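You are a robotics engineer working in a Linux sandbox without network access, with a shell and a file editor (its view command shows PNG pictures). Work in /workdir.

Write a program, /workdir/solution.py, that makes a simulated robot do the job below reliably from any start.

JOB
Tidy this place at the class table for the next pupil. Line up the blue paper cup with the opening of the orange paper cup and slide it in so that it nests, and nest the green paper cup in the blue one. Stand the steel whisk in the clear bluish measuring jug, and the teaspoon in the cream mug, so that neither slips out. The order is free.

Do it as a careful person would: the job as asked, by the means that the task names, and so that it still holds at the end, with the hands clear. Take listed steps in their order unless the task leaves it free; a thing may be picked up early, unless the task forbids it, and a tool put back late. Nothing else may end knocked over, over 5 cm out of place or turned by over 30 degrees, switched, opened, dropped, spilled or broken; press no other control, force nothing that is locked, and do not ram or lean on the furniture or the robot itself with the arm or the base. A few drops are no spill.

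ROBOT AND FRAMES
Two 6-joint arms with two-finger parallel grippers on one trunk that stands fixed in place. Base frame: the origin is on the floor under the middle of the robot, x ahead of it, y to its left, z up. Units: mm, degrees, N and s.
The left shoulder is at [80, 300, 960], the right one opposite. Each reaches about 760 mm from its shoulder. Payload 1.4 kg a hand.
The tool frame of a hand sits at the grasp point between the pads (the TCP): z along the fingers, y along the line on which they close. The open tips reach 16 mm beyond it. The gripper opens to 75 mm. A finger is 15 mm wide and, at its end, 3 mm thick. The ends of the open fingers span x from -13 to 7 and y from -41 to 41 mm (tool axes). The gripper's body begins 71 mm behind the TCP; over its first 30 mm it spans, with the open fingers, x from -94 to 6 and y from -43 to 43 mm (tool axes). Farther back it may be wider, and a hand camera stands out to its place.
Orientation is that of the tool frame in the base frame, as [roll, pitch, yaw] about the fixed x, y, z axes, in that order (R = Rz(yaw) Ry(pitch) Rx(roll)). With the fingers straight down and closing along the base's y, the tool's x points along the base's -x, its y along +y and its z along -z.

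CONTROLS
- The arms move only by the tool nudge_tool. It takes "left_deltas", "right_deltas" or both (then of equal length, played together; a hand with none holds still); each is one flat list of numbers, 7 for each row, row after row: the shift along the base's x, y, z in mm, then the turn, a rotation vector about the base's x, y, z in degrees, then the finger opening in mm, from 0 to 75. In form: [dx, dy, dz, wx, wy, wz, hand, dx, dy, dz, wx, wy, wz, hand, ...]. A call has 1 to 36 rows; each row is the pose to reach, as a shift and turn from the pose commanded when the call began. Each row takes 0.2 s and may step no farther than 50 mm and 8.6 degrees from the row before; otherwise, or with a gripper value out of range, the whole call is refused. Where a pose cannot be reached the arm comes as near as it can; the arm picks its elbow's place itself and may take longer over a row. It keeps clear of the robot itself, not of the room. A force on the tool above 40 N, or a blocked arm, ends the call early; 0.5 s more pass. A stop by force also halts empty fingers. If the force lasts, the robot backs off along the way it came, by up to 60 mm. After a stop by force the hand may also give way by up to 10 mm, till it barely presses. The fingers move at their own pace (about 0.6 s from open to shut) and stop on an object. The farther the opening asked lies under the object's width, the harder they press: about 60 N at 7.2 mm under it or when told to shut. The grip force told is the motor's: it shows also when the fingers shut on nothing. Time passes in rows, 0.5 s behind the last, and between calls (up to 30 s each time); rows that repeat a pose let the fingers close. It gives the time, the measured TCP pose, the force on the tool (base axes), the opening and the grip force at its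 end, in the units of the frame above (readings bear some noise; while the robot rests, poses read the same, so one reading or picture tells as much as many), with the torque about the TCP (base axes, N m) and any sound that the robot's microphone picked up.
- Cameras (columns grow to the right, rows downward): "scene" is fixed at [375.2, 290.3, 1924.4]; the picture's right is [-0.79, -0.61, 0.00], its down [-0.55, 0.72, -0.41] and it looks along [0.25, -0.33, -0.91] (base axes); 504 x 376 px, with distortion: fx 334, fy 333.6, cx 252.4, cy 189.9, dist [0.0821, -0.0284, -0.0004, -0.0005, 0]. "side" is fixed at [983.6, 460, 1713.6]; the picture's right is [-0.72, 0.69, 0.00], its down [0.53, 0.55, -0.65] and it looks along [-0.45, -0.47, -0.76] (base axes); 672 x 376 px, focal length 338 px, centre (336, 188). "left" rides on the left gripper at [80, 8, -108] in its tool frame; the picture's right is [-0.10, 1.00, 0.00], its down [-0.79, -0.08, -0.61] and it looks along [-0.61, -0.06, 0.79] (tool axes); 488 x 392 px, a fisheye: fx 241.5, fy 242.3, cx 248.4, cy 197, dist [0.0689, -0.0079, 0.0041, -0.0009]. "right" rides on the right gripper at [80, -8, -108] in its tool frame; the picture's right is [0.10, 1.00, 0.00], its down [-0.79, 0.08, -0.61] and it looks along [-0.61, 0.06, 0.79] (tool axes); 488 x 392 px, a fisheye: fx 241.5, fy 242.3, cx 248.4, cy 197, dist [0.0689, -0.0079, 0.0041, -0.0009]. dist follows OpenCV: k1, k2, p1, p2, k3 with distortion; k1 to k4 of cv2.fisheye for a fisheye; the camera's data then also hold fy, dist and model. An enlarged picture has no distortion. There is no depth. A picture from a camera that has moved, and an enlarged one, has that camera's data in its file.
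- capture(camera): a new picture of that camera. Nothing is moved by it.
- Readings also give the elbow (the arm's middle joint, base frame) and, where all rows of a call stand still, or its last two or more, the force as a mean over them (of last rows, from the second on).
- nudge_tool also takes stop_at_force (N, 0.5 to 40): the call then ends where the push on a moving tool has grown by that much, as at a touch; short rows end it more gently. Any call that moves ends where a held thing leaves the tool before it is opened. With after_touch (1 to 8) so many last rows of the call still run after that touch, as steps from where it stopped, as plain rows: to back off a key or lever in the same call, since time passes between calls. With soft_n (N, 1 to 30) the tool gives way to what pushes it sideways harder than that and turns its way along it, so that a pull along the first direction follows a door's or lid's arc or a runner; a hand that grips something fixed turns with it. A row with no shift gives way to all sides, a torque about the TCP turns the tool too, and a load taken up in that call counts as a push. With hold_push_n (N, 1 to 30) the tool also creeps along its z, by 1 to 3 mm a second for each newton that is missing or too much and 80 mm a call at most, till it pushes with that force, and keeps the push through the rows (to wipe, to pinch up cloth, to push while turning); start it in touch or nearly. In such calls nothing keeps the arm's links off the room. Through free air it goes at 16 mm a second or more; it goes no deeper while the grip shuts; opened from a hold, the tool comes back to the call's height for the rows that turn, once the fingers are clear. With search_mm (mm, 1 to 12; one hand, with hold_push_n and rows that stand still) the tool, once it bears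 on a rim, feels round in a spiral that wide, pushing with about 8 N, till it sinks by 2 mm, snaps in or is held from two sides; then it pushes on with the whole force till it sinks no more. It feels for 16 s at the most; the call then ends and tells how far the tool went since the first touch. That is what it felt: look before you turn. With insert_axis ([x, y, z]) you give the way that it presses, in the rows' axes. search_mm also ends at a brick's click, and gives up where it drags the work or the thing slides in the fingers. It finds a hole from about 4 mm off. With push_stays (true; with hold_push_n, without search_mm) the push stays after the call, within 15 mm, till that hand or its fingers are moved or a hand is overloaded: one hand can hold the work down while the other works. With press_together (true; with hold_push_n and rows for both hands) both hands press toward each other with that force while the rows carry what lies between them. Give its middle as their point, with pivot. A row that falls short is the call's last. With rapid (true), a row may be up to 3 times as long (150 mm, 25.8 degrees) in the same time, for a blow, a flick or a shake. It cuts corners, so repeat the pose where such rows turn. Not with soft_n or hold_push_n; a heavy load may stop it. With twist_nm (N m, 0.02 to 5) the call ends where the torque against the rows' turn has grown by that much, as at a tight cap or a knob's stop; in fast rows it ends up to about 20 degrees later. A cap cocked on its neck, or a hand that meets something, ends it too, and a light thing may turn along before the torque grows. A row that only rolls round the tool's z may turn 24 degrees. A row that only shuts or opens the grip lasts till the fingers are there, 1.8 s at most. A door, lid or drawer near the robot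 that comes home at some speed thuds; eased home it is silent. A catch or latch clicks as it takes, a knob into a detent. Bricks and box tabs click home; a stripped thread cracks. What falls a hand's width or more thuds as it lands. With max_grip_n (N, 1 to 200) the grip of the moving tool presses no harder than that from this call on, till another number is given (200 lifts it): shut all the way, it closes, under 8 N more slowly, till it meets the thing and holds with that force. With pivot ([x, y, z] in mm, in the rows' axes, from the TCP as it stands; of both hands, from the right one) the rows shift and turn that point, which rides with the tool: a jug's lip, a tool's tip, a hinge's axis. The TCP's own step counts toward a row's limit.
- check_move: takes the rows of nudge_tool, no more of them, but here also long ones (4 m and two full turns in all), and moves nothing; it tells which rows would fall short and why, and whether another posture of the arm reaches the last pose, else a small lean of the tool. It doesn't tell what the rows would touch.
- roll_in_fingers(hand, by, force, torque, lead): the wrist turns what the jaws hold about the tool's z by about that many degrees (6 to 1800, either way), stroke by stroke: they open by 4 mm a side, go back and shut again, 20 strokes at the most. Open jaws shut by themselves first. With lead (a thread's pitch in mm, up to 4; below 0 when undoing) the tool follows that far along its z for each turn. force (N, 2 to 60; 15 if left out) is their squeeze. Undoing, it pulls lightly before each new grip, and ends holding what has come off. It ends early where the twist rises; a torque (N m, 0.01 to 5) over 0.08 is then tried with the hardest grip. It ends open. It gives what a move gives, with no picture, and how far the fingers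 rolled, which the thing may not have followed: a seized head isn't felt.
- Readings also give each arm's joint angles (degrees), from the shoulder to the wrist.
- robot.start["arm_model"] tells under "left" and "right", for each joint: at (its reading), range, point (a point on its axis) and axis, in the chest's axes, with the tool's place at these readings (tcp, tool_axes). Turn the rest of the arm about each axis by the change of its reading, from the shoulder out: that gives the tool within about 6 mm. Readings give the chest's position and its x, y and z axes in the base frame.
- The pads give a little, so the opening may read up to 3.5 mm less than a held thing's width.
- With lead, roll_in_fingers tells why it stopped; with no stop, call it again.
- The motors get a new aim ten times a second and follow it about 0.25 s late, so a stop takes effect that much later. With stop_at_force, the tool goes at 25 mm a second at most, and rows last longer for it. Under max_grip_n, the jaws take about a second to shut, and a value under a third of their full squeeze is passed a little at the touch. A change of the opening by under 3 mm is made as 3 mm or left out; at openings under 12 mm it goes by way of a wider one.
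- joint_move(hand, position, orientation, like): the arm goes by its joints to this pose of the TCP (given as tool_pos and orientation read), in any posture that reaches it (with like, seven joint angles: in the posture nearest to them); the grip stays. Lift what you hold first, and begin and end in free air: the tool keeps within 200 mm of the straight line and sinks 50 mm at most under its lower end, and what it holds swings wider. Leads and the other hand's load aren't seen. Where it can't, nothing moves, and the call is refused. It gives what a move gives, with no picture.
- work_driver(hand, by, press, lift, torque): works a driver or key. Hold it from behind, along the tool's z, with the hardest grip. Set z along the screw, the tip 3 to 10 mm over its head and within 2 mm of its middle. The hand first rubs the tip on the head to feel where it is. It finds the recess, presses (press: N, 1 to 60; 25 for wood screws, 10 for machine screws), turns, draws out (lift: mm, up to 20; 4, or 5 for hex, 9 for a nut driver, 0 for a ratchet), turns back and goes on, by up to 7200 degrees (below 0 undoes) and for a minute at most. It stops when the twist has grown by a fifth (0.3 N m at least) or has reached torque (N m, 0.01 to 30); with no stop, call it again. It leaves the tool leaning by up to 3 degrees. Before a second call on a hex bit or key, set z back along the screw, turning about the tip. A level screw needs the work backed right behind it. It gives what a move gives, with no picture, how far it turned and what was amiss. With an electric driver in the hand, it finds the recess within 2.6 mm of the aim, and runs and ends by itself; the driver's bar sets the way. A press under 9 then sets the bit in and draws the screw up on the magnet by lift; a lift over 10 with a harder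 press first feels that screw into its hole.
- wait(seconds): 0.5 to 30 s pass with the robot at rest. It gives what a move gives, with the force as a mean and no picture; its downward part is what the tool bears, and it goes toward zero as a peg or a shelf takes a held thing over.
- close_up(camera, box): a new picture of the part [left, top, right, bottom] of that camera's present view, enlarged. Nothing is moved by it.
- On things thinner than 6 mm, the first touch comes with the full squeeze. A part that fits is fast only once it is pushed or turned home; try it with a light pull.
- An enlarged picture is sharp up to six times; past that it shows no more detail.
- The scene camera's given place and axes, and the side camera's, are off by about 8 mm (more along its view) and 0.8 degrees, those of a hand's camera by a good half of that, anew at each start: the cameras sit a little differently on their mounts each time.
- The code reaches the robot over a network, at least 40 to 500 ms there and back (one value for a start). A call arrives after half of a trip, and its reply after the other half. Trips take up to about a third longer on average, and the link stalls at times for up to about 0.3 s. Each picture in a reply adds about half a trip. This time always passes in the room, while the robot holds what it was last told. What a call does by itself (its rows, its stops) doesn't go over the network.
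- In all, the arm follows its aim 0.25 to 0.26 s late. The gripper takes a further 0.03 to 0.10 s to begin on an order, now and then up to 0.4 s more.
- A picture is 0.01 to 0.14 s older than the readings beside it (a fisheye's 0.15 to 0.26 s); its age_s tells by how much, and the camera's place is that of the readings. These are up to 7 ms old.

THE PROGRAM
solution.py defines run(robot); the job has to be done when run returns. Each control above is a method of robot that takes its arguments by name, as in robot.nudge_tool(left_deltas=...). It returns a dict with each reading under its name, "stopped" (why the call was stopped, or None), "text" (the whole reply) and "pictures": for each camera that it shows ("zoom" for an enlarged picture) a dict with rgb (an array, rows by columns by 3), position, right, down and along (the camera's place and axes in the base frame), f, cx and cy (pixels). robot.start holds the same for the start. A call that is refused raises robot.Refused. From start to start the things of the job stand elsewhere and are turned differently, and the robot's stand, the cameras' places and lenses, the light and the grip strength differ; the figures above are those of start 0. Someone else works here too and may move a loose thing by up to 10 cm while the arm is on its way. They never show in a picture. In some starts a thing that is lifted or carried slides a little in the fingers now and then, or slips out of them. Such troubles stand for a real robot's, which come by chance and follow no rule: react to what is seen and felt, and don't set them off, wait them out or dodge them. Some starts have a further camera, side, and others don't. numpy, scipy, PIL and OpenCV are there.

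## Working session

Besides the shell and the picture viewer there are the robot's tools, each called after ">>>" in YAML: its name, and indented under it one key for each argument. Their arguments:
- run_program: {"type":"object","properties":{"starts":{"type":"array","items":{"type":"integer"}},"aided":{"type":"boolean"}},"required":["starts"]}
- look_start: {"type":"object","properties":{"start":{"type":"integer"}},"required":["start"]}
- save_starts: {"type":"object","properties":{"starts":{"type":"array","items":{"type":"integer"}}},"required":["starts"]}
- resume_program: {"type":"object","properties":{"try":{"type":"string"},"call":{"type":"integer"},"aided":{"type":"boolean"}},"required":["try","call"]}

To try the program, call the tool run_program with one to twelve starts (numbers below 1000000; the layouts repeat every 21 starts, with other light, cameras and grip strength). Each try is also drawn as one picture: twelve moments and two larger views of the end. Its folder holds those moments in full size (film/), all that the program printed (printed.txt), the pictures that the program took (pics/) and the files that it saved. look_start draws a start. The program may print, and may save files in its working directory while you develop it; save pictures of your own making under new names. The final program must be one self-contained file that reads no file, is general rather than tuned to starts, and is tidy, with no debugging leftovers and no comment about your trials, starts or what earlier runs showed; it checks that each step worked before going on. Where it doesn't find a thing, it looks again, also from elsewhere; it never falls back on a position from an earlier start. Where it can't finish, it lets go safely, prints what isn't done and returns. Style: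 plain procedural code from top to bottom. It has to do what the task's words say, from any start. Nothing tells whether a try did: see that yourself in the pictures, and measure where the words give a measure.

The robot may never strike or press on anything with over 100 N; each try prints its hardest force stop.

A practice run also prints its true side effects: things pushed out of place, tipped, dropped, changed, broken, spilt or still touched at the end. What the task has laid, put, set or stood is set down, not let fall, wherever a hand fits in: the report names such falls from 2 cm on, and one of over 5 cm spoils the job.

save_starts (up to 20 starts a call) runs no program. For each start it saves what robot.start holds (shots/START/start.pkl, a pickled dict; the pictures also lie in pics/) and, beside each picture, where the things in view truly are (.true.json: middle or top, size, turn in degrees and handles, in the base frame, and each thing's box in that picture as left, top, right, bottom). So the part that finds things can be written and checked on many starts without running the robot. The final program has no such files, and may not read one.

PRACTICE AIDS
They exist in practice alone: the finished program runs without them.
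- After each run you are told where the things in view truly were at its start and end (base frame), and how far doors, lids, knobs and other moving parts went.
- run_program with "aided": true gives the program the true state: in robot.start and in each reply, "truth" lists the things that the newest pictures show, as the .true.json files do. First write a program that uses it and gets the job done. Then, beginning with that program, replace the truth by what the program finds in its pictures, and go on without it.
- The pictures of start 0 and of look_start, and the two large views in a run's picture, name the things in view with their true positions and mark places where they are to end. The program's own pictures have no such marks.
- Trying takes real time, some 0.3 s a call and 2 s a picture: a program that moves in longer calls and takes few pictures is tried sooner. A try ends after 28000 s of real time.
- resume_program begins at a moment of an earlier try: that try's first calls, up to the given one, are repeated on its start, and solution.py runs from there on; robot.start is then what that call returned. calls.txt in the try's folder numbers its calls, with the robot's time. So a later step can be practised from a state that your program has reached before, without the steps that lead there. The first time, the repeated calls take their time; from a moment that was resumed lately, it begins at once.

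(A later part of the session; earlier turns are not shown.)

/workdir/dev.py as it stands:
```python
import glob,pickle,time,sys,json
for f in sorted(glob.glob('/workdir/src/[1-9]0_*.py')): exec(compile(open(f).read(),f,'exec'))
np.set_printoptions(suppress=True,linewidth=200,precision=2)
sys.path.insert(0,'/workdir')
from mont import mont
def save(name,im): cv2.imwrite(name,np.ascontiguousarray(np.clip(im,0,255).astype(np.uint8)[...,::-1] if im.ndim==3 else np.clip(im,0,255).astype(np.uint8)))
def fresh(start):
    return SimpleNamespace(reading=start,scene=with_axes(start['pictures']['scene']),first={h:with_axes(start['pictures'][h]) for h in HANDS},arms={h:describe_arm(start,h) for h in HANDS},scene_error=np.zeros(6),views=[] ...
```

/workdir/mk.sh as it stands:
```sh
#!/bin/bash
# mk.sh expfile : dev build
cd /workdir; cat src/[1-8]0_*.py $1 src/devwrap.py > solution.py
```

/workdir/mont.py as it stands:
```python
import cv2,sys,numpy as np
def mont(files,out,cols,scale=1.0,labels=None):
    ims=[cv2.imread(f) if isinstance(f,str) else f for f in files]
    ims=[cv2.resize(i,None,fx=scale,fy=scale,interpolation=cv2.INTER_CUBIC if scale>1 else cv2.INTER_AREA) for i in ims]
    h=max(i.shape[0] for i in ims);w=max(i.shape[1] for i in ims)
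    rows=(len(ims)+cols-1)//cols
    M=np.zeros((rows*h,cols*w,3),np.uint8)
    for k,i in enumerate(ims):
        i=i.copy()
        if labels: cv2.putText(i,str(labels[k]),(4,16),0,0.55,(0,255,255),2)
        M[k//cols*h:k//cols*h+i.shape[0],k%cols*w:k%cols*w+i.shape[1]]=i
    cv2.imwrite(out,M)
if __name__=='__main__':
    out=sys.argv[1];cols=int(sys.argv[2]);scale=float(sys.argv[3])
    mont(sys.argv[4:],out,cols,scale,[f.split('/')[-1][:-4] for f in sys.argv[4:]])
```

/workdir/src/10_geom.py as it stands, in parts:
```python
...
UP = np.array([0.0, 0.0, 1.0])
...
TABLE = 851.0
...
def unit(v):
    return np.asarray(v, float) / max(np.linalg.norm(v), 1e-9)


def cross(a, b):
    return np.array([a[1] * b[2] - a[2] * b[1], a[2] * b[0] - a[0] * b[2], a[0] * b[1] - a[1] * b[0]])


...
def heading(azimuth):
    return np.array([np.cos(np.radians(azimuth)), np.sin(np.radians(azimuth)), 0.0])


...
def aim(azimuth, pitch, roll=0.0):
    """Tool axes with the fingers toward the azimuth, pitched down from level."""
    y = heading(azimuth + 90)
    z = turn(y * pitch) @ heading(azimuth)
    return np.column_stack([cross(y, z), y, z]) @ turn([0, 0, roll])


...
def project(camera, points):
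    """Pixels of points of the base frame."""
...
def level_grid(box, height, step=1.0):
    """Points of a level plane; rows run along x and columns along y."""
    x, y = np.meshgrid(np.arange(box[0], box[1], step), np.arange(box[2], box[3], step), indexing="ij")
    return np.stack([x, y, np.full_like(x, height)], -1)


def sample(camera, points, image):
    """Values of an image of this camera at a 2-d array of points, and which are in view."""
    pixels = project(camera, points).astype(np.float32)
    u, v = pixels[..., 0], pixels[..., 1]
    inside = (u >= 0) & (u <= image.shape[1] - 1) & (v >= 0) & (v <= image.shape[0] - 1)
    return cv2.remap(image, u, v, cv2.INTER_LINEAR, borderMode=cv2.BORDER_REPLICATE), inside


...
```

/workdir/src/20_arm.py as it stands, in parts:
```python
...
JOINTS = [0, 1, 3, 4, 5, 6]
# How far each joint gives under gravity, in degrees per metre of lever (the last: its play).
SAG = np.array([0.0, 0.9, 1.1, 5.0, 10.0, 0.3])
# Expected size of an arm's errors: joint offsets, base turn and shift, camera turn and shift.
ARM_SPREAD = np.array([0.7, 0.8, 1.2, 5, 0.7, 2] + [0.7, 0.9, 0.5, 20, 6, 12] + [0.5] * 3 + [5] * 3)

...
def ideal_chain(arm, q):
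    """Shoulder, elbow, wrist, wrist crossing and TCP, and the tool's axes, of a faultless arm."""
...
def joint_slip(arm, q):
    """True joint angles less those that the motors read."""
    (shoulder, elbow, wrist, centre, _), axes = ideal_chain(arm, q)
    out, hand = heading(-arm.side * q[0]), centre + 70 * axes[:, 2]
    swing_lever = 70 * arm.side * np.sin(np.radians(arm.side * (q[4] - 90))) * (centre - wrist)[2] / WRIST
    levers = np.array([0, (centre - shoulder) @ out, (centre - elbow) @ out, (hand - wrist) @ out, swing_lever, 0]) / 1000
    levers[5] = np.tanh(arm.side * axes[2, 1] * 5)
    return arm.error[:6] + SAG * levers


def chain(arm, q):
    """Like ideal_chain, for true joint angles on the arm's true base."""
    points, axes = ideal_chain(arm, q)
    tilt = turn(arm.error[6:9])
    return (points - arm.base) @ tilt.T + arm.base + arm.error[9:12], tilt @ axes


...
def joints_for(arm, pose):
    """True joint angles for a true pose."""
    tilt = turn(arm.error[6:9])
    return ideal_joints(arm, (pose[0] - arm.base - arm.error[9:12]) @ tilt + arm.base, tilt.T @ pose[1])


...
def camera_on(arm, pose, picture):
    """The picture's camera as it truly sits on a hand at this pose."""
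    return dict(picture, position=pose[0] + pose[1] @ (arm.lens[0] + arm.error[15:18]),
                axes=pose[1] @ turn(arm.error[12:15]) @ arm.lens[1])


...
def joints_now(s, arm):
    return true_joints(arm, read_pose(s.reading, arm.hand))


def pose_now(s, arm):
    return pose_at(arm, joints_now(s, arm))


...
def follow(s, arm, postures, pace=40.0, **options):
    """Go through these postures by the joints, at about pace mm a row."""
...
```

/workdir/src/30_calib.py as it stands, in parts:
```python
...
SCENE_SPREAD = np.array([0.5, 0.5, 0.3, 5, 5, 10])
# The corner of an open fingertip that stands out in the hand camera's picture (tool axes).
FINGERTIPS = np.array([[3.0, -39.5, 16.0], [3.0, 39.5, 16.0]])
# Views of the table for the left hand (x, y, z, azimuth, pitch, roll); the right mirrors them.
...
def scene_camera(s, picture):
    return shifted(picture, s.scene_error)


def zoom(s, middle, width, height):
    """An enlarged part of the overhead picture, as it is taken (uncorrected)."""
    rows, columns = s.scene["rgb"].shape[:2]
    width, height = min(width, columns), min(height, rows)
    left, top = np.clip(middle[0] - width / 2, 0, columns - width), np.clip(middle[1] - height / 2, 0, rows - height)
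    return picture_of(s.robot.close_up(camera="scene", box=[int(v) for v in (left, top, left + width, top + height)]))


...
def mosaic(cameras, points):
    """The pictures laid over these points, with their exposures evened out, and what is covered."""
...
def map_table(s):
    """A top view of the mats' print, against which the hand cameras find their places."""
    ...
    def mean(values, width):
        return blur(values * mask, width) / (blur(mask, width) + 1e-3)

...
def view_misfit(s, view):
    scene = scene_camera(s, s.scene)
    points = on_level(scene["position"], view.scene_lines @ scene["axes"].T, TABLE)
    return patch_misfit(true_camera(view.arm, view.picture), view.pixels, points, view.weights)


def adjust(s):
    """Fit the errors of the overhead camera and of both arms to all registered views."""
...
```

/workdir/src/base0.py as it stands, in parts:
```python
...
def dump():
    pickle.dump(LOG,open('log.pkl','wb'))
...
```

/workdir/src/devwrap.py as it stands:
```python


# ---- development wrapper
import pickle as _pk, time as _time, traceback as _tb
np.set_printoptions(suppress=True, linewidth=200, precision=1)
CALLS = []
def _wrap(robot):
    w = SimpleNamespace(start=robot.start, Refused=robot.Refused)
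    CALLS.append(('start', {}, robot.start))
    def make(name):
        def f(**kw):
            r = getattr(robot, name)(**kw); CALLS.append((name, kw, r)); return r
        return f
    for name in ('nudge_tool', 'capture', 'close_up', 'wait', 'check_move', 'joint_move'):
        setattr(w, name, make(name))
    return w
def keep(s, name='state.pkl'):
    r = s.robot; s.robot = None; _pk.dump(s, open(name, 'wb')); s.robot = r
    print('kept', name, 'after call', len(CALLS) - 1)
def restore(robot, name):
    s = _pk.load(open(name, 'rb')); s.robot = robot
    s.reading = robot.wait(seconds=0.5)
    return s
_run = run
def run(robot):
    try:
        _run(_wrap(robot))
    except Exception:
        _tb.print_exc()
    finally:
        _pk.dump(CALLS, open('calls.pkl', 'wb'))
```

```bash
cd /workdir && cat > pool.py <<'EOF'
exec(open('dev.py').read())
from scipy.sparse import lil_matrix
S=[pickle.load(open(f'runs/006_start{n}/state.pkl','rb')) for n in (0,3,5,6,8,10,15,19)]
for n in (2,7): S.append(pickle.load(open(f'cal_005_start{n}.pkl','rb')))
G=dict(s2=.9,s4=1.1,s5=5.,s6=10.,s7=0.,l6=0.,l7=.3,l5=0.,l2=0.,l1=0.,cx=0.,cz=70.,tx=3.,ty=39.5,tz=16.,fore=252.3,upper=264.,wr=74.,aside=44.,beyond=166.3,
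       m1=0.,m2=0.,m4=0.,m5=0.,m6=0.,m7=0.,bx=0.,by=0.,bz=0.,px=0.,py=0.,pz=0.)
GS=dict(s2=3,s4=5,s5=20.,s6=30.,s7=30.,l6=1,l7=1,l5=1,l2=.5,l1=.01,cx=20.,cz=.01,tx=4.,ty=2,tz=1.,fore=.01,upper=.01,wr=.01,aside=.01,beyond=.01,
       m1=.01,m2=.01,m4=.01,m5=.01,m6=.01,m7=.01,bx=.01,by=.01,bz=.01,px=.01,py=.01,pz=.01)
for a in sys.argv[1:]:
    k,v=a.split('='); GS[k]=float(v)
names=list(G); g0=np.array([G[k] for k in names]); gs=np.array([GS[k] for k in names])
def joint_slip(arm,q):
    (shoulder, elbow, wrist, centre, _), axes = ideal_chain(arm, q)
    out = heading(-arm.side * q[0]); hand=centre + G['cz'] * axes[:, 2]+G['cx']*axes[:,0]
    side=cross(UP,out); link=(centre-wrist)/WRIST
    ax6=cross(link,side)*arm.side; ax7=-arm.side*axes[:,2]
    t6=cross(hand-centre,-UP)@ax6/1000
    t7=cross(axes[:,0]*20,-UP)@ax7/1000
    t5=(hand-wrist)@out/1000; t4=(centre-elbow)@out/1000; t2=(centre-shoulder)@out/1000
    return arm.error[:6]+np.array([G['m1'],G['m2']+G['s2']*t2+G['l2']*np.tanh(t2*20),G['m4']+G['s4']*t4,G['m5']+G['s5']*t5+G['l5']*np.tanh(t5*100),G['m6']+G['s6']*t6+G['l6']*np.tanh(t6*200),G['m7']+G['s7']*t7+G['l7']*np.tanh(t7*250)])
spread=np.r_[SCENE_SPREAD,ARM_SPREAD,ARM_SPREAD]
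def one(s,values):
    s.scene_error, l, r = np.split(values * spread, [6, 24])
    for arm,e in ((s.arms['left'],l),(s.arms['right'],r)):
        arm.error=e+np.r_[np.zeros(6),G['bx']*arm.side,G['by'],G['bz']*arm.side,G['px'],G['py']*arm.side,G['pz'],np.zeros(6)]
    parts = [values] + [view_misfit(s, view).ravel() / 1.5 for view in s.views]
    for arm in s.arms.values():
        if arm.tips is not None:
            camera = camera_on(arm, (np.zeros(3), np.eye(3)), s.first[arm.hand])
            T=np.array([[G['tx'],-G['ty'],G['tz']],[G['tx'],G['ty'],G['tz']]])
            parts.append((project(camera, T) - arm.tips).ravel() / 0.7)
    return np.concatenate(parts)
def setg(x):
    global UPPER_ARM,FOREARM,WRIST,TCP_ASIDE,TCP_BEYOND
    G.update(zip(names,g0+gs*x))
    UPPER_ARM,FOREARM,WRIST,TCP_ASIDE,TCP_BEYOND=G['upper'],G['fore'],G['wr'],G['aside'],G['beyond']
n=len(names)
X=[np.r_[s.scene_error,s.arms['left'].error,s.arms['right'].error]/spread for s in S]; xg=np.zeros(n)
for it in range(5):
    setg(xg); R=[one(s,x) for s,x in zip(S,X)]
    print(it,round(sum((r**2).sum() for r in R)+(xg**2).sum(),1),'prior',round(sum((x**2).sum() for x in X),1))
    H=np.zeros((n+42*len(S),)*2); b=np.zeros(len(H)); H[:n,:n]=np.eye(n); b[:n]=xg
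    for k,(s,x,r) in enumerate(zip(S,X,R)):
        J=[]
        for i in range(n):
            d=xg.copy(); d[i]+=1e-3; setg(d); J.append((one(s,x)-r)/1e-3)
        setg(xg)
        for i in range(42):
            d=x.copy(); d[i]+=1e-3; J.append((one(s,d)-r)/1e-3)
        J=np.array(J); idx=np.r_[np.arange(n),n+42*k+np.arange(42)]
        H[np.ix_(idx,idx)]+=J@J.T; b[idx]+=J@r
    d=-np.linalg.solve(H,b); xg=xg+d[:n]; X=[x+d[n+42*k:n+42*k+42] for k,x in enumerate(X)]
setg(xg); sd=np.sqrt(np.diag(np.linalg.inv(H)))[:n]*gs
print({k:(round(G[k],2),round(v,2)) for k,v in zip(names,sd) if GS[k]>.02})
E=np.array([x*spread for x in X])
print('scene',E[:,:6].mean(0),E[:,:6].std(0))
print('L mean',E[:,6:24].mean(0));print('R mean',E[:,24:].mean(0));print('sd',np.r_[E[:,6:24],E[:,24:]].std(0))
for s,x in zip(S,X):
    one(s,x); print([round(float(np.sqrt((view_misfit(s,v)**2).sum(1).mean())),2) for v in s.views][:14])
EOF
OMP_NUM_THREADS=1 python3 pool.py | sed 's/np.float64//g' & OMP_NUM_THREADS=1 python3 pool.py m1=1 m2=2 m4=2 m5=2 m6=1 m7=1 bx=1 by=1 bz=1 px=5 py=5 pz=5 > /tmp/p2.txt; wait; echo; sed 's/np.float64//g' /tmp/p2.txt
```

```text
0 2092.1 prior 299.3
1 9624.2 prior 245.6
2 1288.8 prior 229.5
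3 1146.3 prior 227.6
4 1130.4 prior 229.0
{'s2': ((1.77), (0.24)), 's4': ((1.08), (0.48)), 's5': ((5.45), (0.5)), 's6': ((12.37), (0.81)), 's7': ((-15.09), (3.97)), 'l6': ((-0.13), (0.02)), 'l7': ((0.16), (0.05)), 'l5': ((-0.09), (0.02)), 'l2': ((-0.64), (0.27)), 'cx': ((73.6), (2.91)), 'tx': ((6.44), (0.64)), 'ty': ((39.37), (0.3)), 'tz': ((15.93), (0.9))}
scene [ 0.06  0.27  0.02  0.09 -0.28 -1.48] [ 0.4   0.33  0.15  0.65  3.39 10.69]
L mean [ 0.05 -0.03 -0.14 -0.49 -0.43  0.11  0.24 -0.63 -0.02 -2.44  2.1  -1.38 -0.1   0.3  -0.06  1.76  0.82 -1.95]
R mean [-0.   -0.13  0.05  0.51 -0.28  0.85 -0.07 -0.54 -0.    0.99 -1.7  -1.89  0.    0.3   0.07  1.87 -1.12  0.93]
sd [0.23 0.32 0.62 2.34 1.2  2.25 0.29 0.21 0.12 8.55 3.49 2.6  0.34 0.26 0.32 3.97 2.73 4.02]
[0.36, 0.29, 0.42, 0.61, 0.26, 0.24, 0.22, 0.2, 0.26, 0.43, 0.21, 0.17]
[0.42, 0.38, 0.4, 0.74, 0.22, 0.2, 0.15, 0.22, 0.23, 0.29, 0.18, 0.12]
[0.24, 0.16, 0.45, 0.7, 0.2, 0.24, 0.28, 0.24, 0.26, 0.49, 0.24, 0.14]
[0.31, 0.22, 0.41, 0.33, 0.21, 0.22, 0.27, 0.24, 0.27, 0.34, 0.21, 0.12]
[0.36, 0.32, 0.38, 0.18, 0.29, 0.32, 0.28, 0.23, 0.32, 0.16, 0.13]
[0.33, 0.34, 1.0, 0.63, 0.23, 0.31, 0.27, 0.31, 0.33, 0.25, 0.27, 0.18]
[0.29, 0.26, 0.23, 0.39, 0.16, 0.21, 0.23, 0.29, 0.33, 0.32, 0.16, 0.12]
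[0.4, 0.28, 0.44, 0.59, 0.18, 0.28, 0.32, 0.32, 0.22, 0.32, 0.29, 0.17]
[0.66, 0.23, 0.3, 0.3, 0.35, 0.23, 0.21, 0.3, 0.2, 0.28, 0.36, 0.32, 0.23, 0.42]
[0.88, 0.26, 0.38, 0.52, 0.57, 0.33, 0.33, 0.47, 0.23, 0.31, 0.46, 0.5, 0.17, 0.41]

0 2092.1 prior 299.3
1 11249.3 prior 223.9
2 1498.2 prior 209.7
3 1205.5 prior 209.5
4 1108.7 prior 209.7
{'s2': ((1.75), (0.29)), 's4': ((1.06), (0.7)), 's5': ((5.38), (0.51)), 's6': ((12.2), (0.82)), 's7': ((-15.16), (4.0)), 'l6': ((-0.13), (0.02)), 'l7': ((0.16), (0.05)), 'l5': ((-0.1), (0.02)), 'l2': ((-0.02), (0.49)), 'cx': ((73.47), (2.81)), 'tx': ((6.21), (0.65)), 'ty': ((39.42), (0.31)), 'tz': ((15.99), (0.9)), 'm1': ((0.01), (0.71)), 'm2': ((-0.38), (0.6)), 'm4': ((-0.11), (0.44)), 'm5': ((-0.01), (0.98)), 'm6': ((-0.37), (0.16)), 'm7': ((0.42), (0.41)), 'bx': ((0.1), (0.18)), 'by': ((-0.8), (0.26)), 'bz': ((-0.02), (0.71)), 'px': ((-0.42), (3.55)), 'py': ((1.88), (1.34)), 'pz': ((-1.49), (2.46))}
scene [ 0.06  0.25  0.02  0.04 -0.31 -1.88] [ 0.4   0.33  0.16  0.66  3.42 10.57]
L mean [ 0.02  0.06 -0.1  -0.49 -0.08 -0.29  0.08 -0.09 -0.01 -2.06  0.36 -0.2  -0.09  0.31 -0.05  1.62  0.87 -2.03]
R mean [-0.02 -0.07  0.09  0.51  0.07  0.46  0.08  0.02 -0.01  1.4   0.09 -0.66 -0.    0.3   0.06  1.73 -1.16  0.85]
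sd [0.23 0.27 0.62 2.34 1.2  2.25 0.24 0.22 0.12 8.6  2.96 2.61 0.34 0.25 0.32 3.97 2.75 4.02]
[0.36, 0.29, 0.42, 0.61, 0.25, 0.26, 0.22, 0.21, 0.26, 0.43, 0.21, 0.17]
[0.42, 0.38, 0.4, 0.74, 0.22, 0.21, 0.15, 0.23, 0.23, 0.28, 0.17, 0.12]
[0.24, 0.16, 0.45, 0.7, 0.19, 0.25, 0.28, 0.25, 0.26, 0.49, 0.24, 0.14]
[0.31, 0.23, 0.41, 0.32, 0.21, 0.23, 0.27, 0.25, 0.27, 0.34, 0.2, 0.13]
[0.35, 0.32, 0.38, 0.18, 0.28, 0.32, 0.29, 0.23, 0.32, 0.16, 0.14]
[0.33, 0.34, 0.99, 0.62, 0.23, 0.32, 0.27, 0.31, 0.32, 0.24, 0.27, 0.18]
[0.29, 0.27, 0.24, 0.39, 0.16, 0.21, 0.23, 0.29, 0.33, 0.32, 0.15, 0.13]
[0.4, 0.28, 0.43, 0.59, 0.18, 0.29, 0.32, 0.33, 0.23, 0.32, 0.28, 0.17]
[0.65, 0.23, 0.3, 0.3, 0.36, 0.23, 0.21, 0.3, 0.2, 0.28, 0.37, 0.32, 0.23, 0.42]
[0.88, 0.26, 0.38, 0.52, 0.57, 0.32, 0.32, 0.47, 0.23, 0.32, 0.46, 0.5, 0.18, 0.41]
```

```bash
cd /workdir && sed -i 's/l7=.3,/l7=0.,/' pool.py && (OMP_NUM_THREADS=1 python3 pool.py l6=.001 l5=.001 l2=.001 l7=.001 by=1 m2=1 | sed 's/np.float64//g' | sed -n 5,10p & OMP_NUM_THREADS=1 python3 pool.py l6=.001 l5=.001 l2=.001 l7=.001 by=1 m2=1 cx=.001 fore=2 upper=2 wr=2 aside=2 beyond=2 > /tmp/p2.txt; wait; echo; sed 's/np.float64//g' /tmp/p2.txt | sed -n 5,10p)
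```

```text
4 1231.2 prior 220.7
{'s2': ((2.2), (0.25)), 's4': ((1.98), (0.49)), 's5': ((3.88), (0.58)), 's6': ((10.59), (1.34)), 's7': ((-6.26), (1.65)), 'cx': ((53.68), (6.3)), 'tx': ((6.53), (0.66)), 'ty': ((39.11), (0.32)), 'tz': ((16.77), (0.91)), 'm2': ((-0.52), (0.32)), 'by': ((-0.86), (0.25))}
scene [ 0.07  0.24  0.02  0.22 -0.36  0.29] [ 0.4   0.32  0.15  0.7   3.33 10.83]
L mean [ 0.01  0.07 -0.22 -0.7  -0.45 -0.04  0.07 -0.1  -0.   -3.49  2.16  0.63 -0.14  0.26 -0.13  1.4   0.71 -0.54]
R mean [-0.04 -0.11 -0.08  0.37 -0.3   0.68  0.11  0.03 -0.02  0.08 -1.64 -0.32  0.07  0.26  0.14  1.51 -0.9   2.31]
sd [0.23 0.27 0.64 2.36 1.21 2.25 0.23 0.24 0.12 8.84 3.48 2.71 0.35 0.26 0.35 3.95 2.71 4.07]

4 1400.6 prior 244.9
{'s2': ((2.91), (0.25)), 's4': ((2.78), (0.52)), 's5': ((-0.42), (0.82)), 's6': ((7.2), (1.38)), 's7': ((-9.45), (1.63)), 'tx': ((5.85), (0.67)), 'ty': ((39.29), (0.33)), 'tz': ((17.38), (0.91)), 'fore': ((252.45), (1.56)), 'upper': ((264.0), (1.55)), 'wr': ((74.92), (1.9)), 'aside': ((45.88), (1.13)), 'beyond': ((167.25), (1.81)), 'm2': ((-0.57), (0.32)), 'by': ((-1.05), (0.25))}
scene [0.07 0.27 0.01 0.19 0.04 5.93] [ 0.41  0.32  0.16  0.82  3.68 13.47]
L mean [-0.03  0.07 -0.74  0.03 -0.54 -0.12  0.06 -0.15  0.01 -3.42  2.11  0.59 -0.17 -0.04 -0.19  1.34  0.54 -0.31]
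R mean [-0.06 -0.11 -0.62  1.09 -0.39  0.64  0.08  0.06 -0.03  0.3  -2.17 -0.17  0.1  -0.08  0.19  1.6  -0.83  2.26]
sd [0.23 0.32 0.56 2.34 1.23 2.26 0.22 0.3  0.12 9.36 3.98 4.4  0.35 0.26 0.38 3.96 2.65 4.09]
```

```bash
cd /workdir && python3 - <<'EOF'
import re
p='src/20_arm.py'; t=open(p).read()
t=t.replace('''# How far each joint gives under gravity, in degrees per metre of lever (the last: its play).
SAG = np.array([0.0, 0.9, 1.1, 5.0, 10.0, 0.3])''','''# How far each joint gives under gravity, in degrees per metre of lever.
SAG = np.array([0.0, 2.2, 2.0, 3.9, 10.6, 0.0])''')
t=t.replace("np.array([0.7, 0.8, 1.2, 5, 0.7, 2] + [0.7, 0.9, 0.5, 20, 6, 12] + [0.5] * 3 + [5] * 3)","np.array([0.5, 0.8, 1.0, 4, 1.5, 2.5] + [0.4, 1.0, 0.3, 15, 5, 5] + [0.45] * 3 + [5] * 3)")
a=t.index('    out, hand = heading(-arm.side * q[0])'); b=t.index('    return arm.error[:6] + SAG * levers')
t=t[:a]+'''    out, load = heading(-arm.side * q[0]), axes @ [54.0, 0, 70]
    swing_axis = arm.side * cross(unit(centre - wrist), cross(UP, out))
    levers = np.array([0, (centre - shoulder) @ out, (centre - elbow) @ out, (centre + load - wrist) @ out,
                       cross(UP, load) @ swing_axis, 0]) / 1000
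'''+t[b:]
open(p,'w').write(t)
p='src/30_calib.py'; t=open(p).read()
t=t.replace("[[3.0, -39.5, 16.0], [3.0, 39.5, 16.0]]","[[6.5, -39.2, 16.3], [6.5, 39.2, 16.3]]")
open(p,'w').write(t)
EOF
cat > t.py <<'EOF'
exec(open('dev.py').read())
ims=[];lab=[]
for n in (0,3,5,6,8,10,15,19):
    s=pickle.load(open(f'runs/006_start{n}/state.pkl','rb'))
    adjust(s); map_table(s)
    print(n,[round(float(np.sqrt((view_misfit(s,v)**2).sum(1).mean())),2) for v in s.views],s.scene['position'],s.scene['f'])
    pickle.dump(s,open(f'runs/006_start{n}/state2.pkl','wb'))
    rgb,cov=mosaic([scene_camera(s,t) for t in s.tiles],level_grid((260,900,-480,640),TABLE))
    ims.append(np.ascontiguousarray(np.clip(rgb,0,255).astype(np.uint8)[::-1,::-1,::-1])); lab.append(n)
mont(ims[:4],'v/a.png',2,0.85,lab[:4]); mont(ims[4:],'v/b.png',2,0.85,lab[4:])
EOF
OMP_NUM_THREADS=1 python3 t.py
```

```text
0 [0.41, 0.35, 0.43, 0.61, 0.28, 0.24, 0.27, 0.24, 0.28, 0.48, 0.17, 0.15] [ 375.2  290.3 1924.4] 334.0
3 [0.46, 0.39, 0.41, 0.7, 0.22, 0.25, 0.16, 0.21, 0.22, 0.34, 0.13, 0.14] [ 493.3  163.1 2031.1] 335.5
5 [0.31, 0.21, 0.51, 0.83, 0.23, 0.26, 0.35, 0.29, 0.27, 0.56, 0.21, 0.16] [ 523.4  245.6 1947. ] 376.2
6 [0.35, 0.23, 0.44, 0.41, 0.22, 0.21, 0.3, 0.26, 0.27, 0.35, 0.18, 0.21] [ 286.  -106.9 1907.8] 498.0
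8 [0.37, 0.31, 0.35, 0.21, 0.21, 0.41, 0.31, 0.24, 0.38, 0.16, 0.16] [ 571.5 -132.7 1954.7] 362.5
10 [0.38, 0.38, 1.0, 0.67, 0.26, 0.31, 0.31, 0.32, 0.35, 0.31, 0.22, 0.19] [ 126.8   20.  1859.9] 385.3
15 [0.38, 0.24, 0.26, 0.56, 0.19, 0.17, 0.29, 0.26, 0.33, 0.38, 0.16, 0.19] [ 690.3  329.9 2066.2] 393.3
19 [0.52, 0.34, 0.49, 0.71, 0.2, 0.33, 0.4, 0.35, 0.27, 0.41, 0.25, 0.2] [ 398.6   84.2 2004.2] 234.5
```

View /workdir/v/a.png

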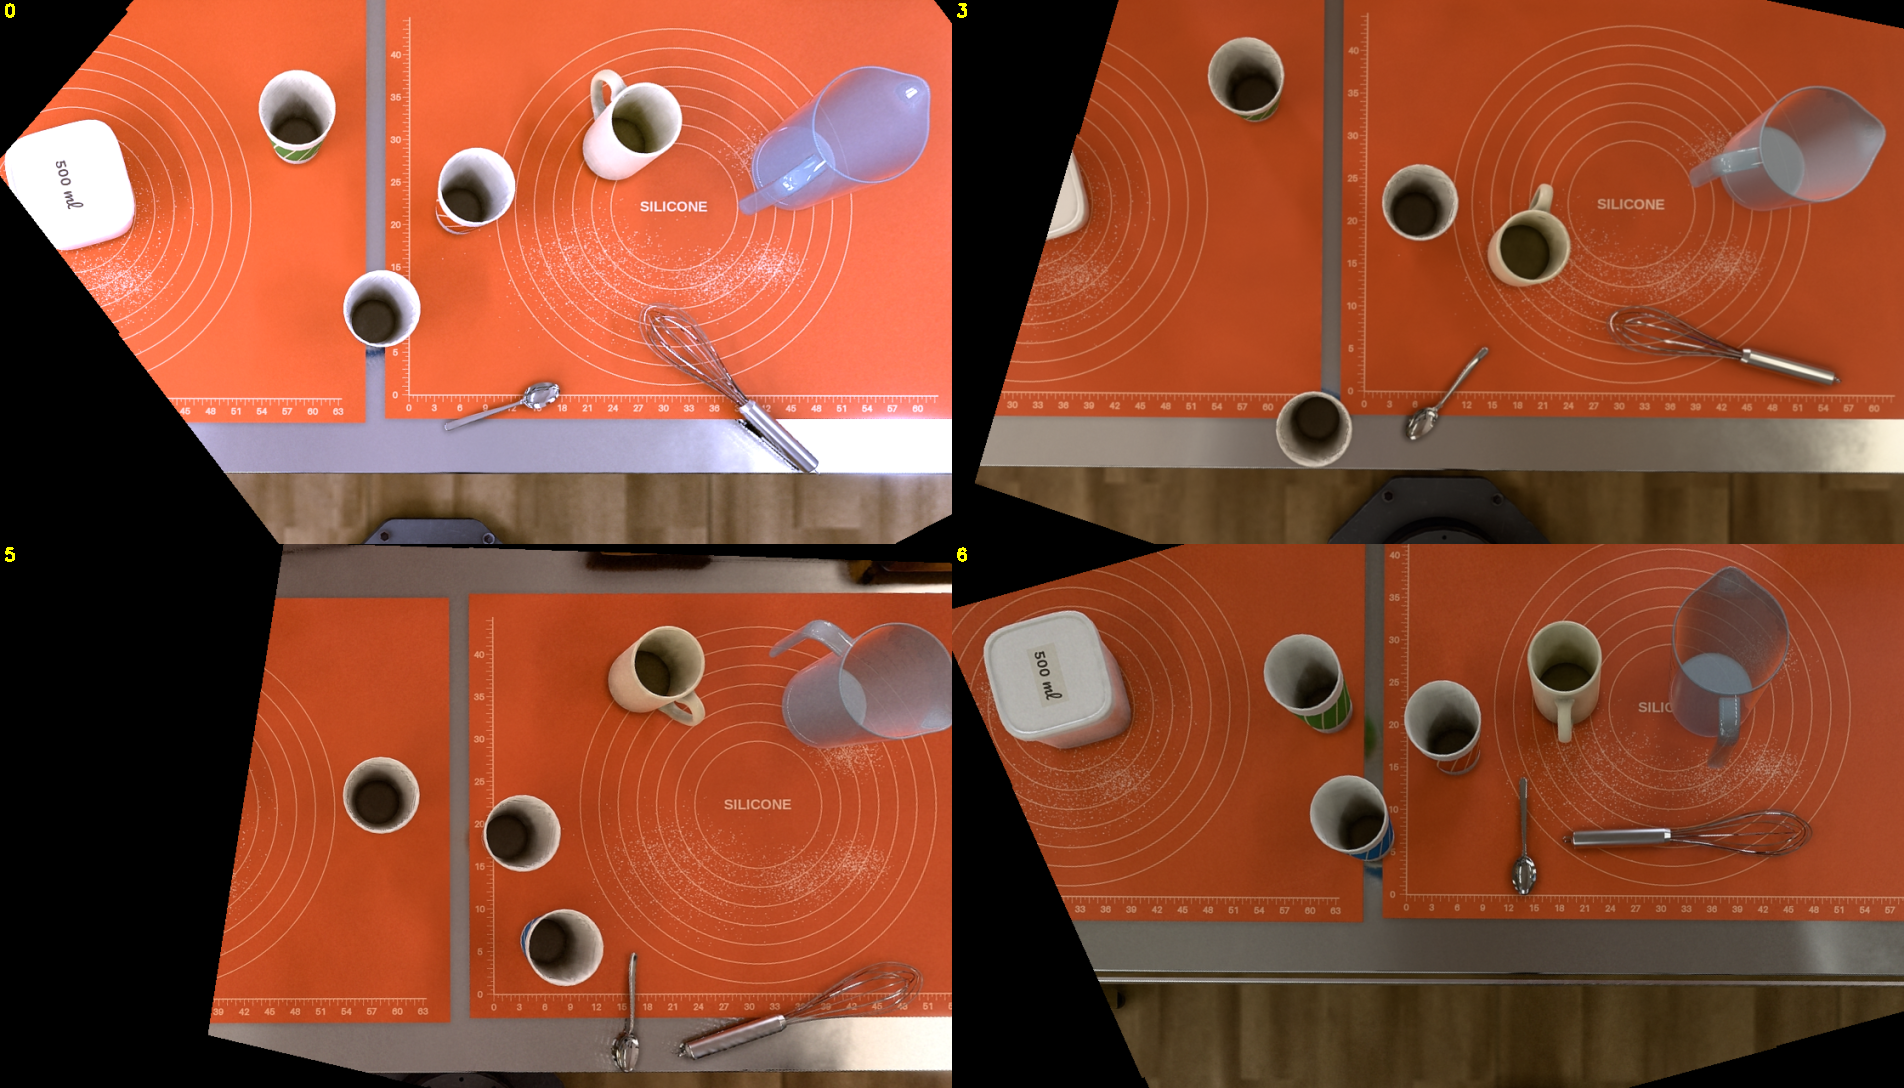

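View /workdir/v/b.png

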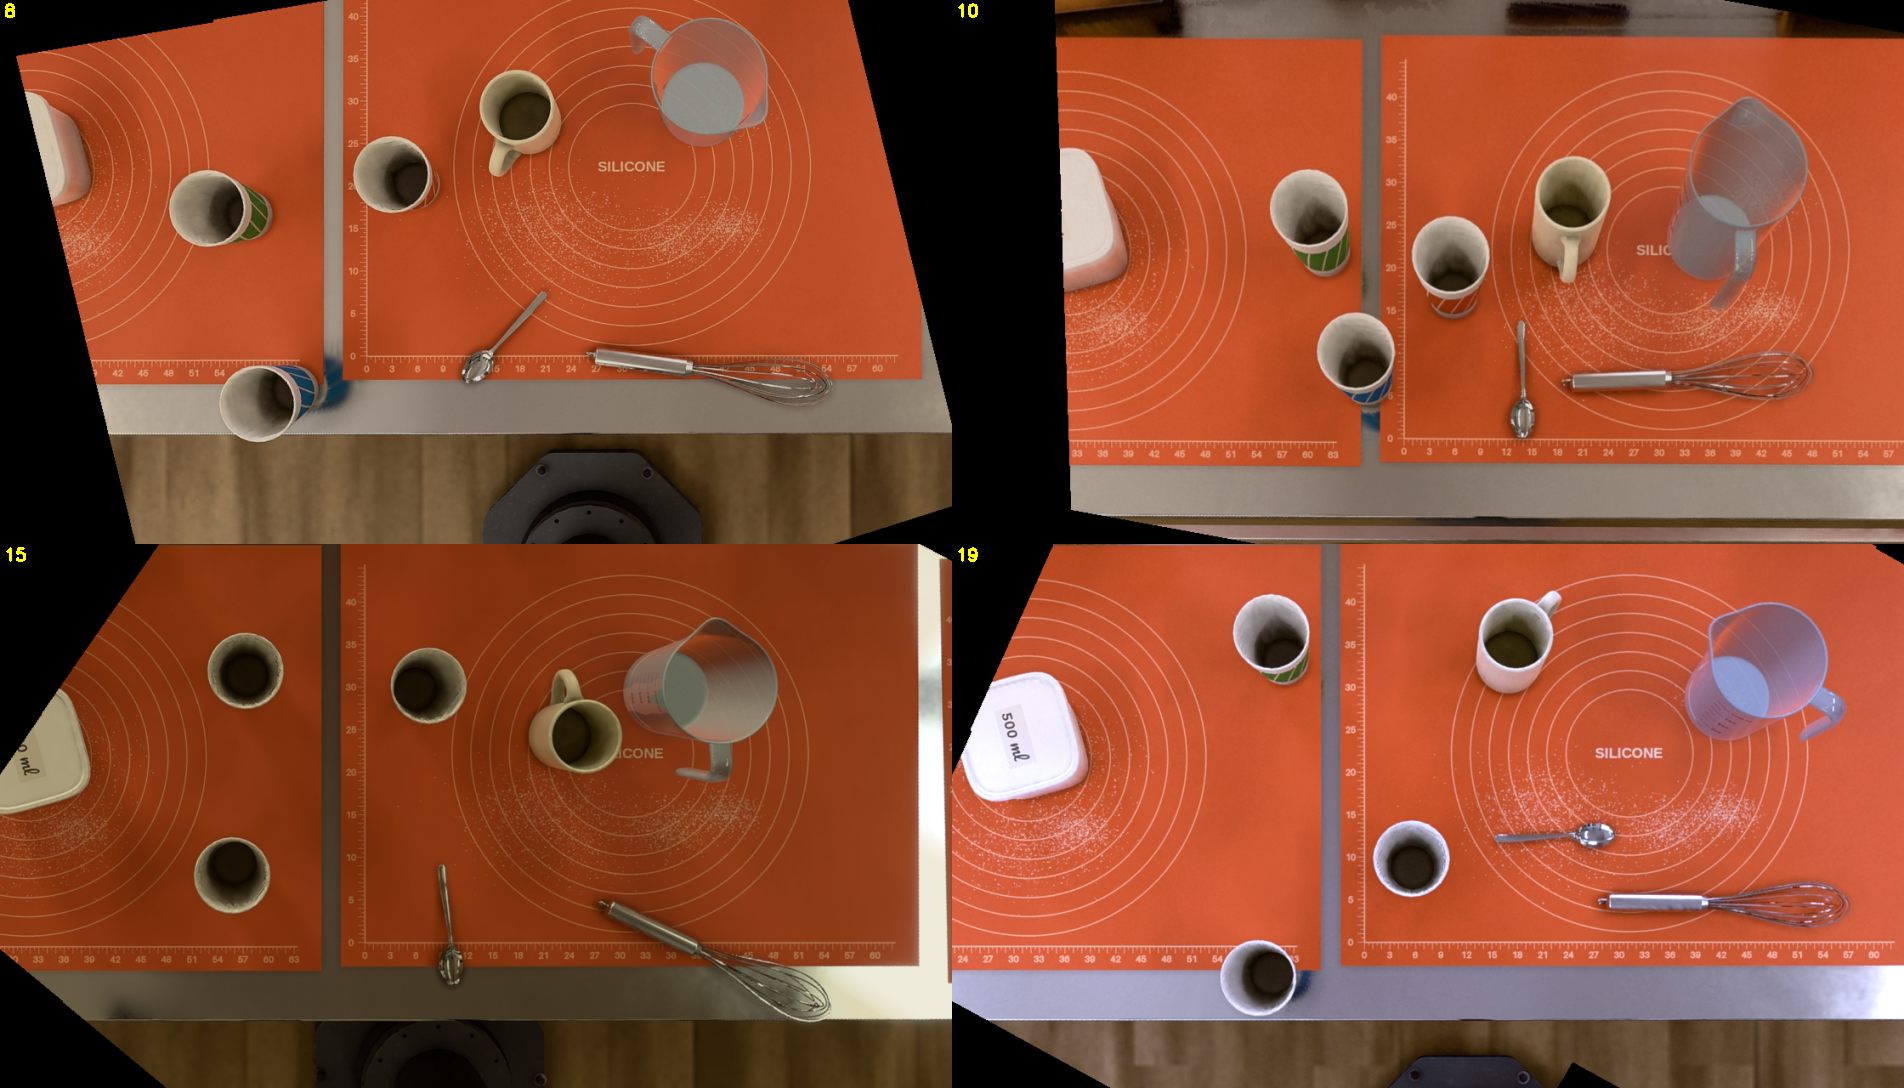

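```bash
cd /workdir && ls -t v | head -60; ls runs/002_start1/pics runs/003_start1/pics | head -80; cat runs/003_start1/printed.txt | head -20
```

```text
b.png
a.png
runs/002_start1/pics:
000_left.json
000_left.png
000_right.json
000_right.png
000_scene.json
000_scene.png
000_side.json
000_side.png
006_scene.json
006_scene.png
007_zoom.json
007_zoom.png
008_zoom.json
008_zoom.png

runs/003_start1/pics:
000_left.json
000_left.png
000_right.json
000_right.png
000_scene.json
000_scene.png
000_side.json
000_side.png
006_scene.json
006_scene.png
007_zoom.json
007_zoom.png
008_zoom.json
008_zoom.png
011_left.json
011_left.png
012_zoom.json
012_zoom.png
up left t 1.2 err [ 0.  -1.5 -6.1] [-0.3  0.8 -0.3] F [-0.2, -0.5, -1.9] w 74.9 None []
time_s: 1.2
left_tool_pos: [397.0, 298.5, 993.9]
left_orientation: [-179.7, 9.2, 179.8]
left_ft_force: [-0.2, -0.5, -1.9]
left_wrist_torque: [0.0, -0.04, -0.03]
left_grip_width: 74.9
left_gripper_force: 0.1
left_joint angles: [0.1, 15.6, 0.0, 82.8, 72.5, 89.7, -0.1]
left_elbow: [151.0, 299.9, 1213.9]
right_tool_pos: [398.1, -300.3, 885.1]
right_orientation: [-179.7, 0.4, -179.6]
right_ft_force: [1.0, -0.6, 0.0]
right_wrist_torque: [0.01, -0.02, -0.04]
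right_grip_width: 74.9
right_gripper_force: 0.1
right_joint angles: [0.2, 26.6, 0.0, 93.3, 59.7, 90.3, -0.2]
right_elbow: [198.1, -300.3, 1196.0]
left joints allow a turn about the tool's z of: [120.0, -120.0]
chest position: [0.2, 0.2, 960.0]
```

```bash
cd /workdir && cat > src/exp4.py <<'EOF'
def run(robot):
    s=restore(robot,'/workdir/runs/006_start6/state2.pkl')
    arm=s.arms['right']; shots=[]
    for (az,pitch,roll,grip) in ((10,12,90,75),(10,12,0,75),(10,12,0,20),(10,12,-90,20)):
        arm.grip=grip
        q=joints_for(arm,(np.array([640.,-150,1170]),aim(az,pitch,roll))); print(q)
        follow(s,arm,[q]); s.reading=s.robot.wait(seconds=0.5)
        p,R=pose_now(s,arm)
        pic=zoom(s,project(scene_camera(s,s.scene),p-110*R[:,2]),300,224)
        pic2=zoom(s,project(scene_camera(s,s.scene),p-60*R[:,2]),170,127)
        shots.append((p,R,scene_camera(s,pic),scene_camera(s,pic2),chain(arm,joints_now(s,arm))[0]))
    _pk.dump(shots,open('shots.pkl','wb'))
EOF
./mk.sh src/exp4.py
```

```text
(no output)
```

>>> resume_program:
  try: "006_start6"
  call: 49

```text
start 6: the program ran to its end; ended at 105 s after 17 calls; force stops 0; side effects: none; picture: runs/007_start6/film.png
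truly, at the start (base frame, mm): paper cup middle [549.0, 149.0, 902.0], turned -180.0 degrees; paper cup middle [652.0, 50.0, 902.0], turned 175.0 degrees; paper cup middle [700.0, 200.0, 902.0], turned 180.0 degrees; whisk middle [550.0, -220.0, 877.0], turned -89.0 degrees; measuring jug middle [705.0, -251.0, 924.0], turned -179.0 degrees; teaspoon middle [551.0, -31.0, 858.0], turned -180.0 degrees; mug middle [702.0, -80.0, 899.0], turned 180.0 degrees; baking mat middle [705.0, -205.0, 851.0], its own corners [[455.0, 135.0, 851.0], [455.0, -545.0, 851.0], [955.0, -545.0, 851.0], [955.0, 135.0, 851.0]], 100% lying open; baking mat middle [700.0, 503.0, 851.0], its own corners [[450.0, 848.0, 851.0], [450.0, 158.0, 851.0], [950.0, 158.0, 851.0], [950.0, 848.0, 851.0]], 100% lying open; lidded tub middle [710.0, 490.0, 884.0], turned -164.0 degrees; lidded tub lid middle [710.0, 490.0, 916.0], turned -164.0 degrees; sealed glove box middle [520.0, -380.0, 512.0], turned -85.0 degrees
truly, at the end (base frame, mm): paper cup middle [549.0, 149.0, 902.0], turned -180.0 degrees; paper cup middle [652.0, 50.0, 902.0], turned 175.0 degrees; paper cup middle [700.0, 200.0, 902.0], turned 180.0 degrees; whisk middle [550.0, -220.0, 877.0], turned -89.0 degrees; measuring jug middle [705.0, -251.0, 924.0], turned -179.0 degrees; teaspoon middle [551.0, -31.0, 858.0], turned -180.0 degrees; mug middle [702.0, -80.0, 899.0], turned 180.0 degrees; baking mat middle [705.0, -205.0, 851.0], its own corners [[455.0, 135.0, 851.0], [455.0, -545.0, 851.0], [955.0, -545.0, 851.0], [955.0, 135.0, 851.0]], 100% lying open
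[10.3 21.1 80.6  1.1 90.4 90.1]
[15.9 25.7 64.1 13.  95.8  1.4]
[15.9 25.7 64.1 13.  95.8  1.4]
[ 21.6  23.3  77.3   2.3 101.4 -87.3]
```

```bash
cd /workdir && cat > t.py <<'EOF'
exec(open('dev.py').read())
shots=pickle.load(open('runs/007_start6/shots.pkl','rb'))
ims=[]
for k,(p,R,c1,c2,pts) in enumerate(shots):
    a,b=np.meshgrid(np.arange(-300,40,0.5),np.arange(-130,130,0.5))
    ax=R[:,0] if k in (0,3) else R[:,1]
    off=-0*R[:,0]
    P=p+a[...,None]*R[:,2]+b[...,None]*ax
    im,_=sample(c1,P,c1['rgb']); im=(255*(im/255.)**0.6).astype(np.uint8)[...,::-1].copy()
    for z in range(-300,40,50): cv2.line(im,((z+300)*2,0),((z+300)*2,520),(0,255,0),1); cv2.putText(im,str(z),((z+300)*2+2,510),0,0.5,(0,255,0))
    for x in range(-100,130,50): cv2.line(im,(0,(x+130)*2),(680,(x+130)*2),(0,255,0),1); cv2.putText(im,str(x),(2,(x+130)*2-2),0,0.5,(0,255,0))
    ims.append(im); print((c1['position']-p)@R)
mont(ims,'v/a.png',2,1.2)
EOF
OMP_NUM_THREADS=1 python3 t.py
```

```text
[ 104.    653.16 -494.09]
[-662.38  121.48 -481.47]
[-658.89  100.06 -491.03]
[ -93.52 -661.8  -507.21]
```

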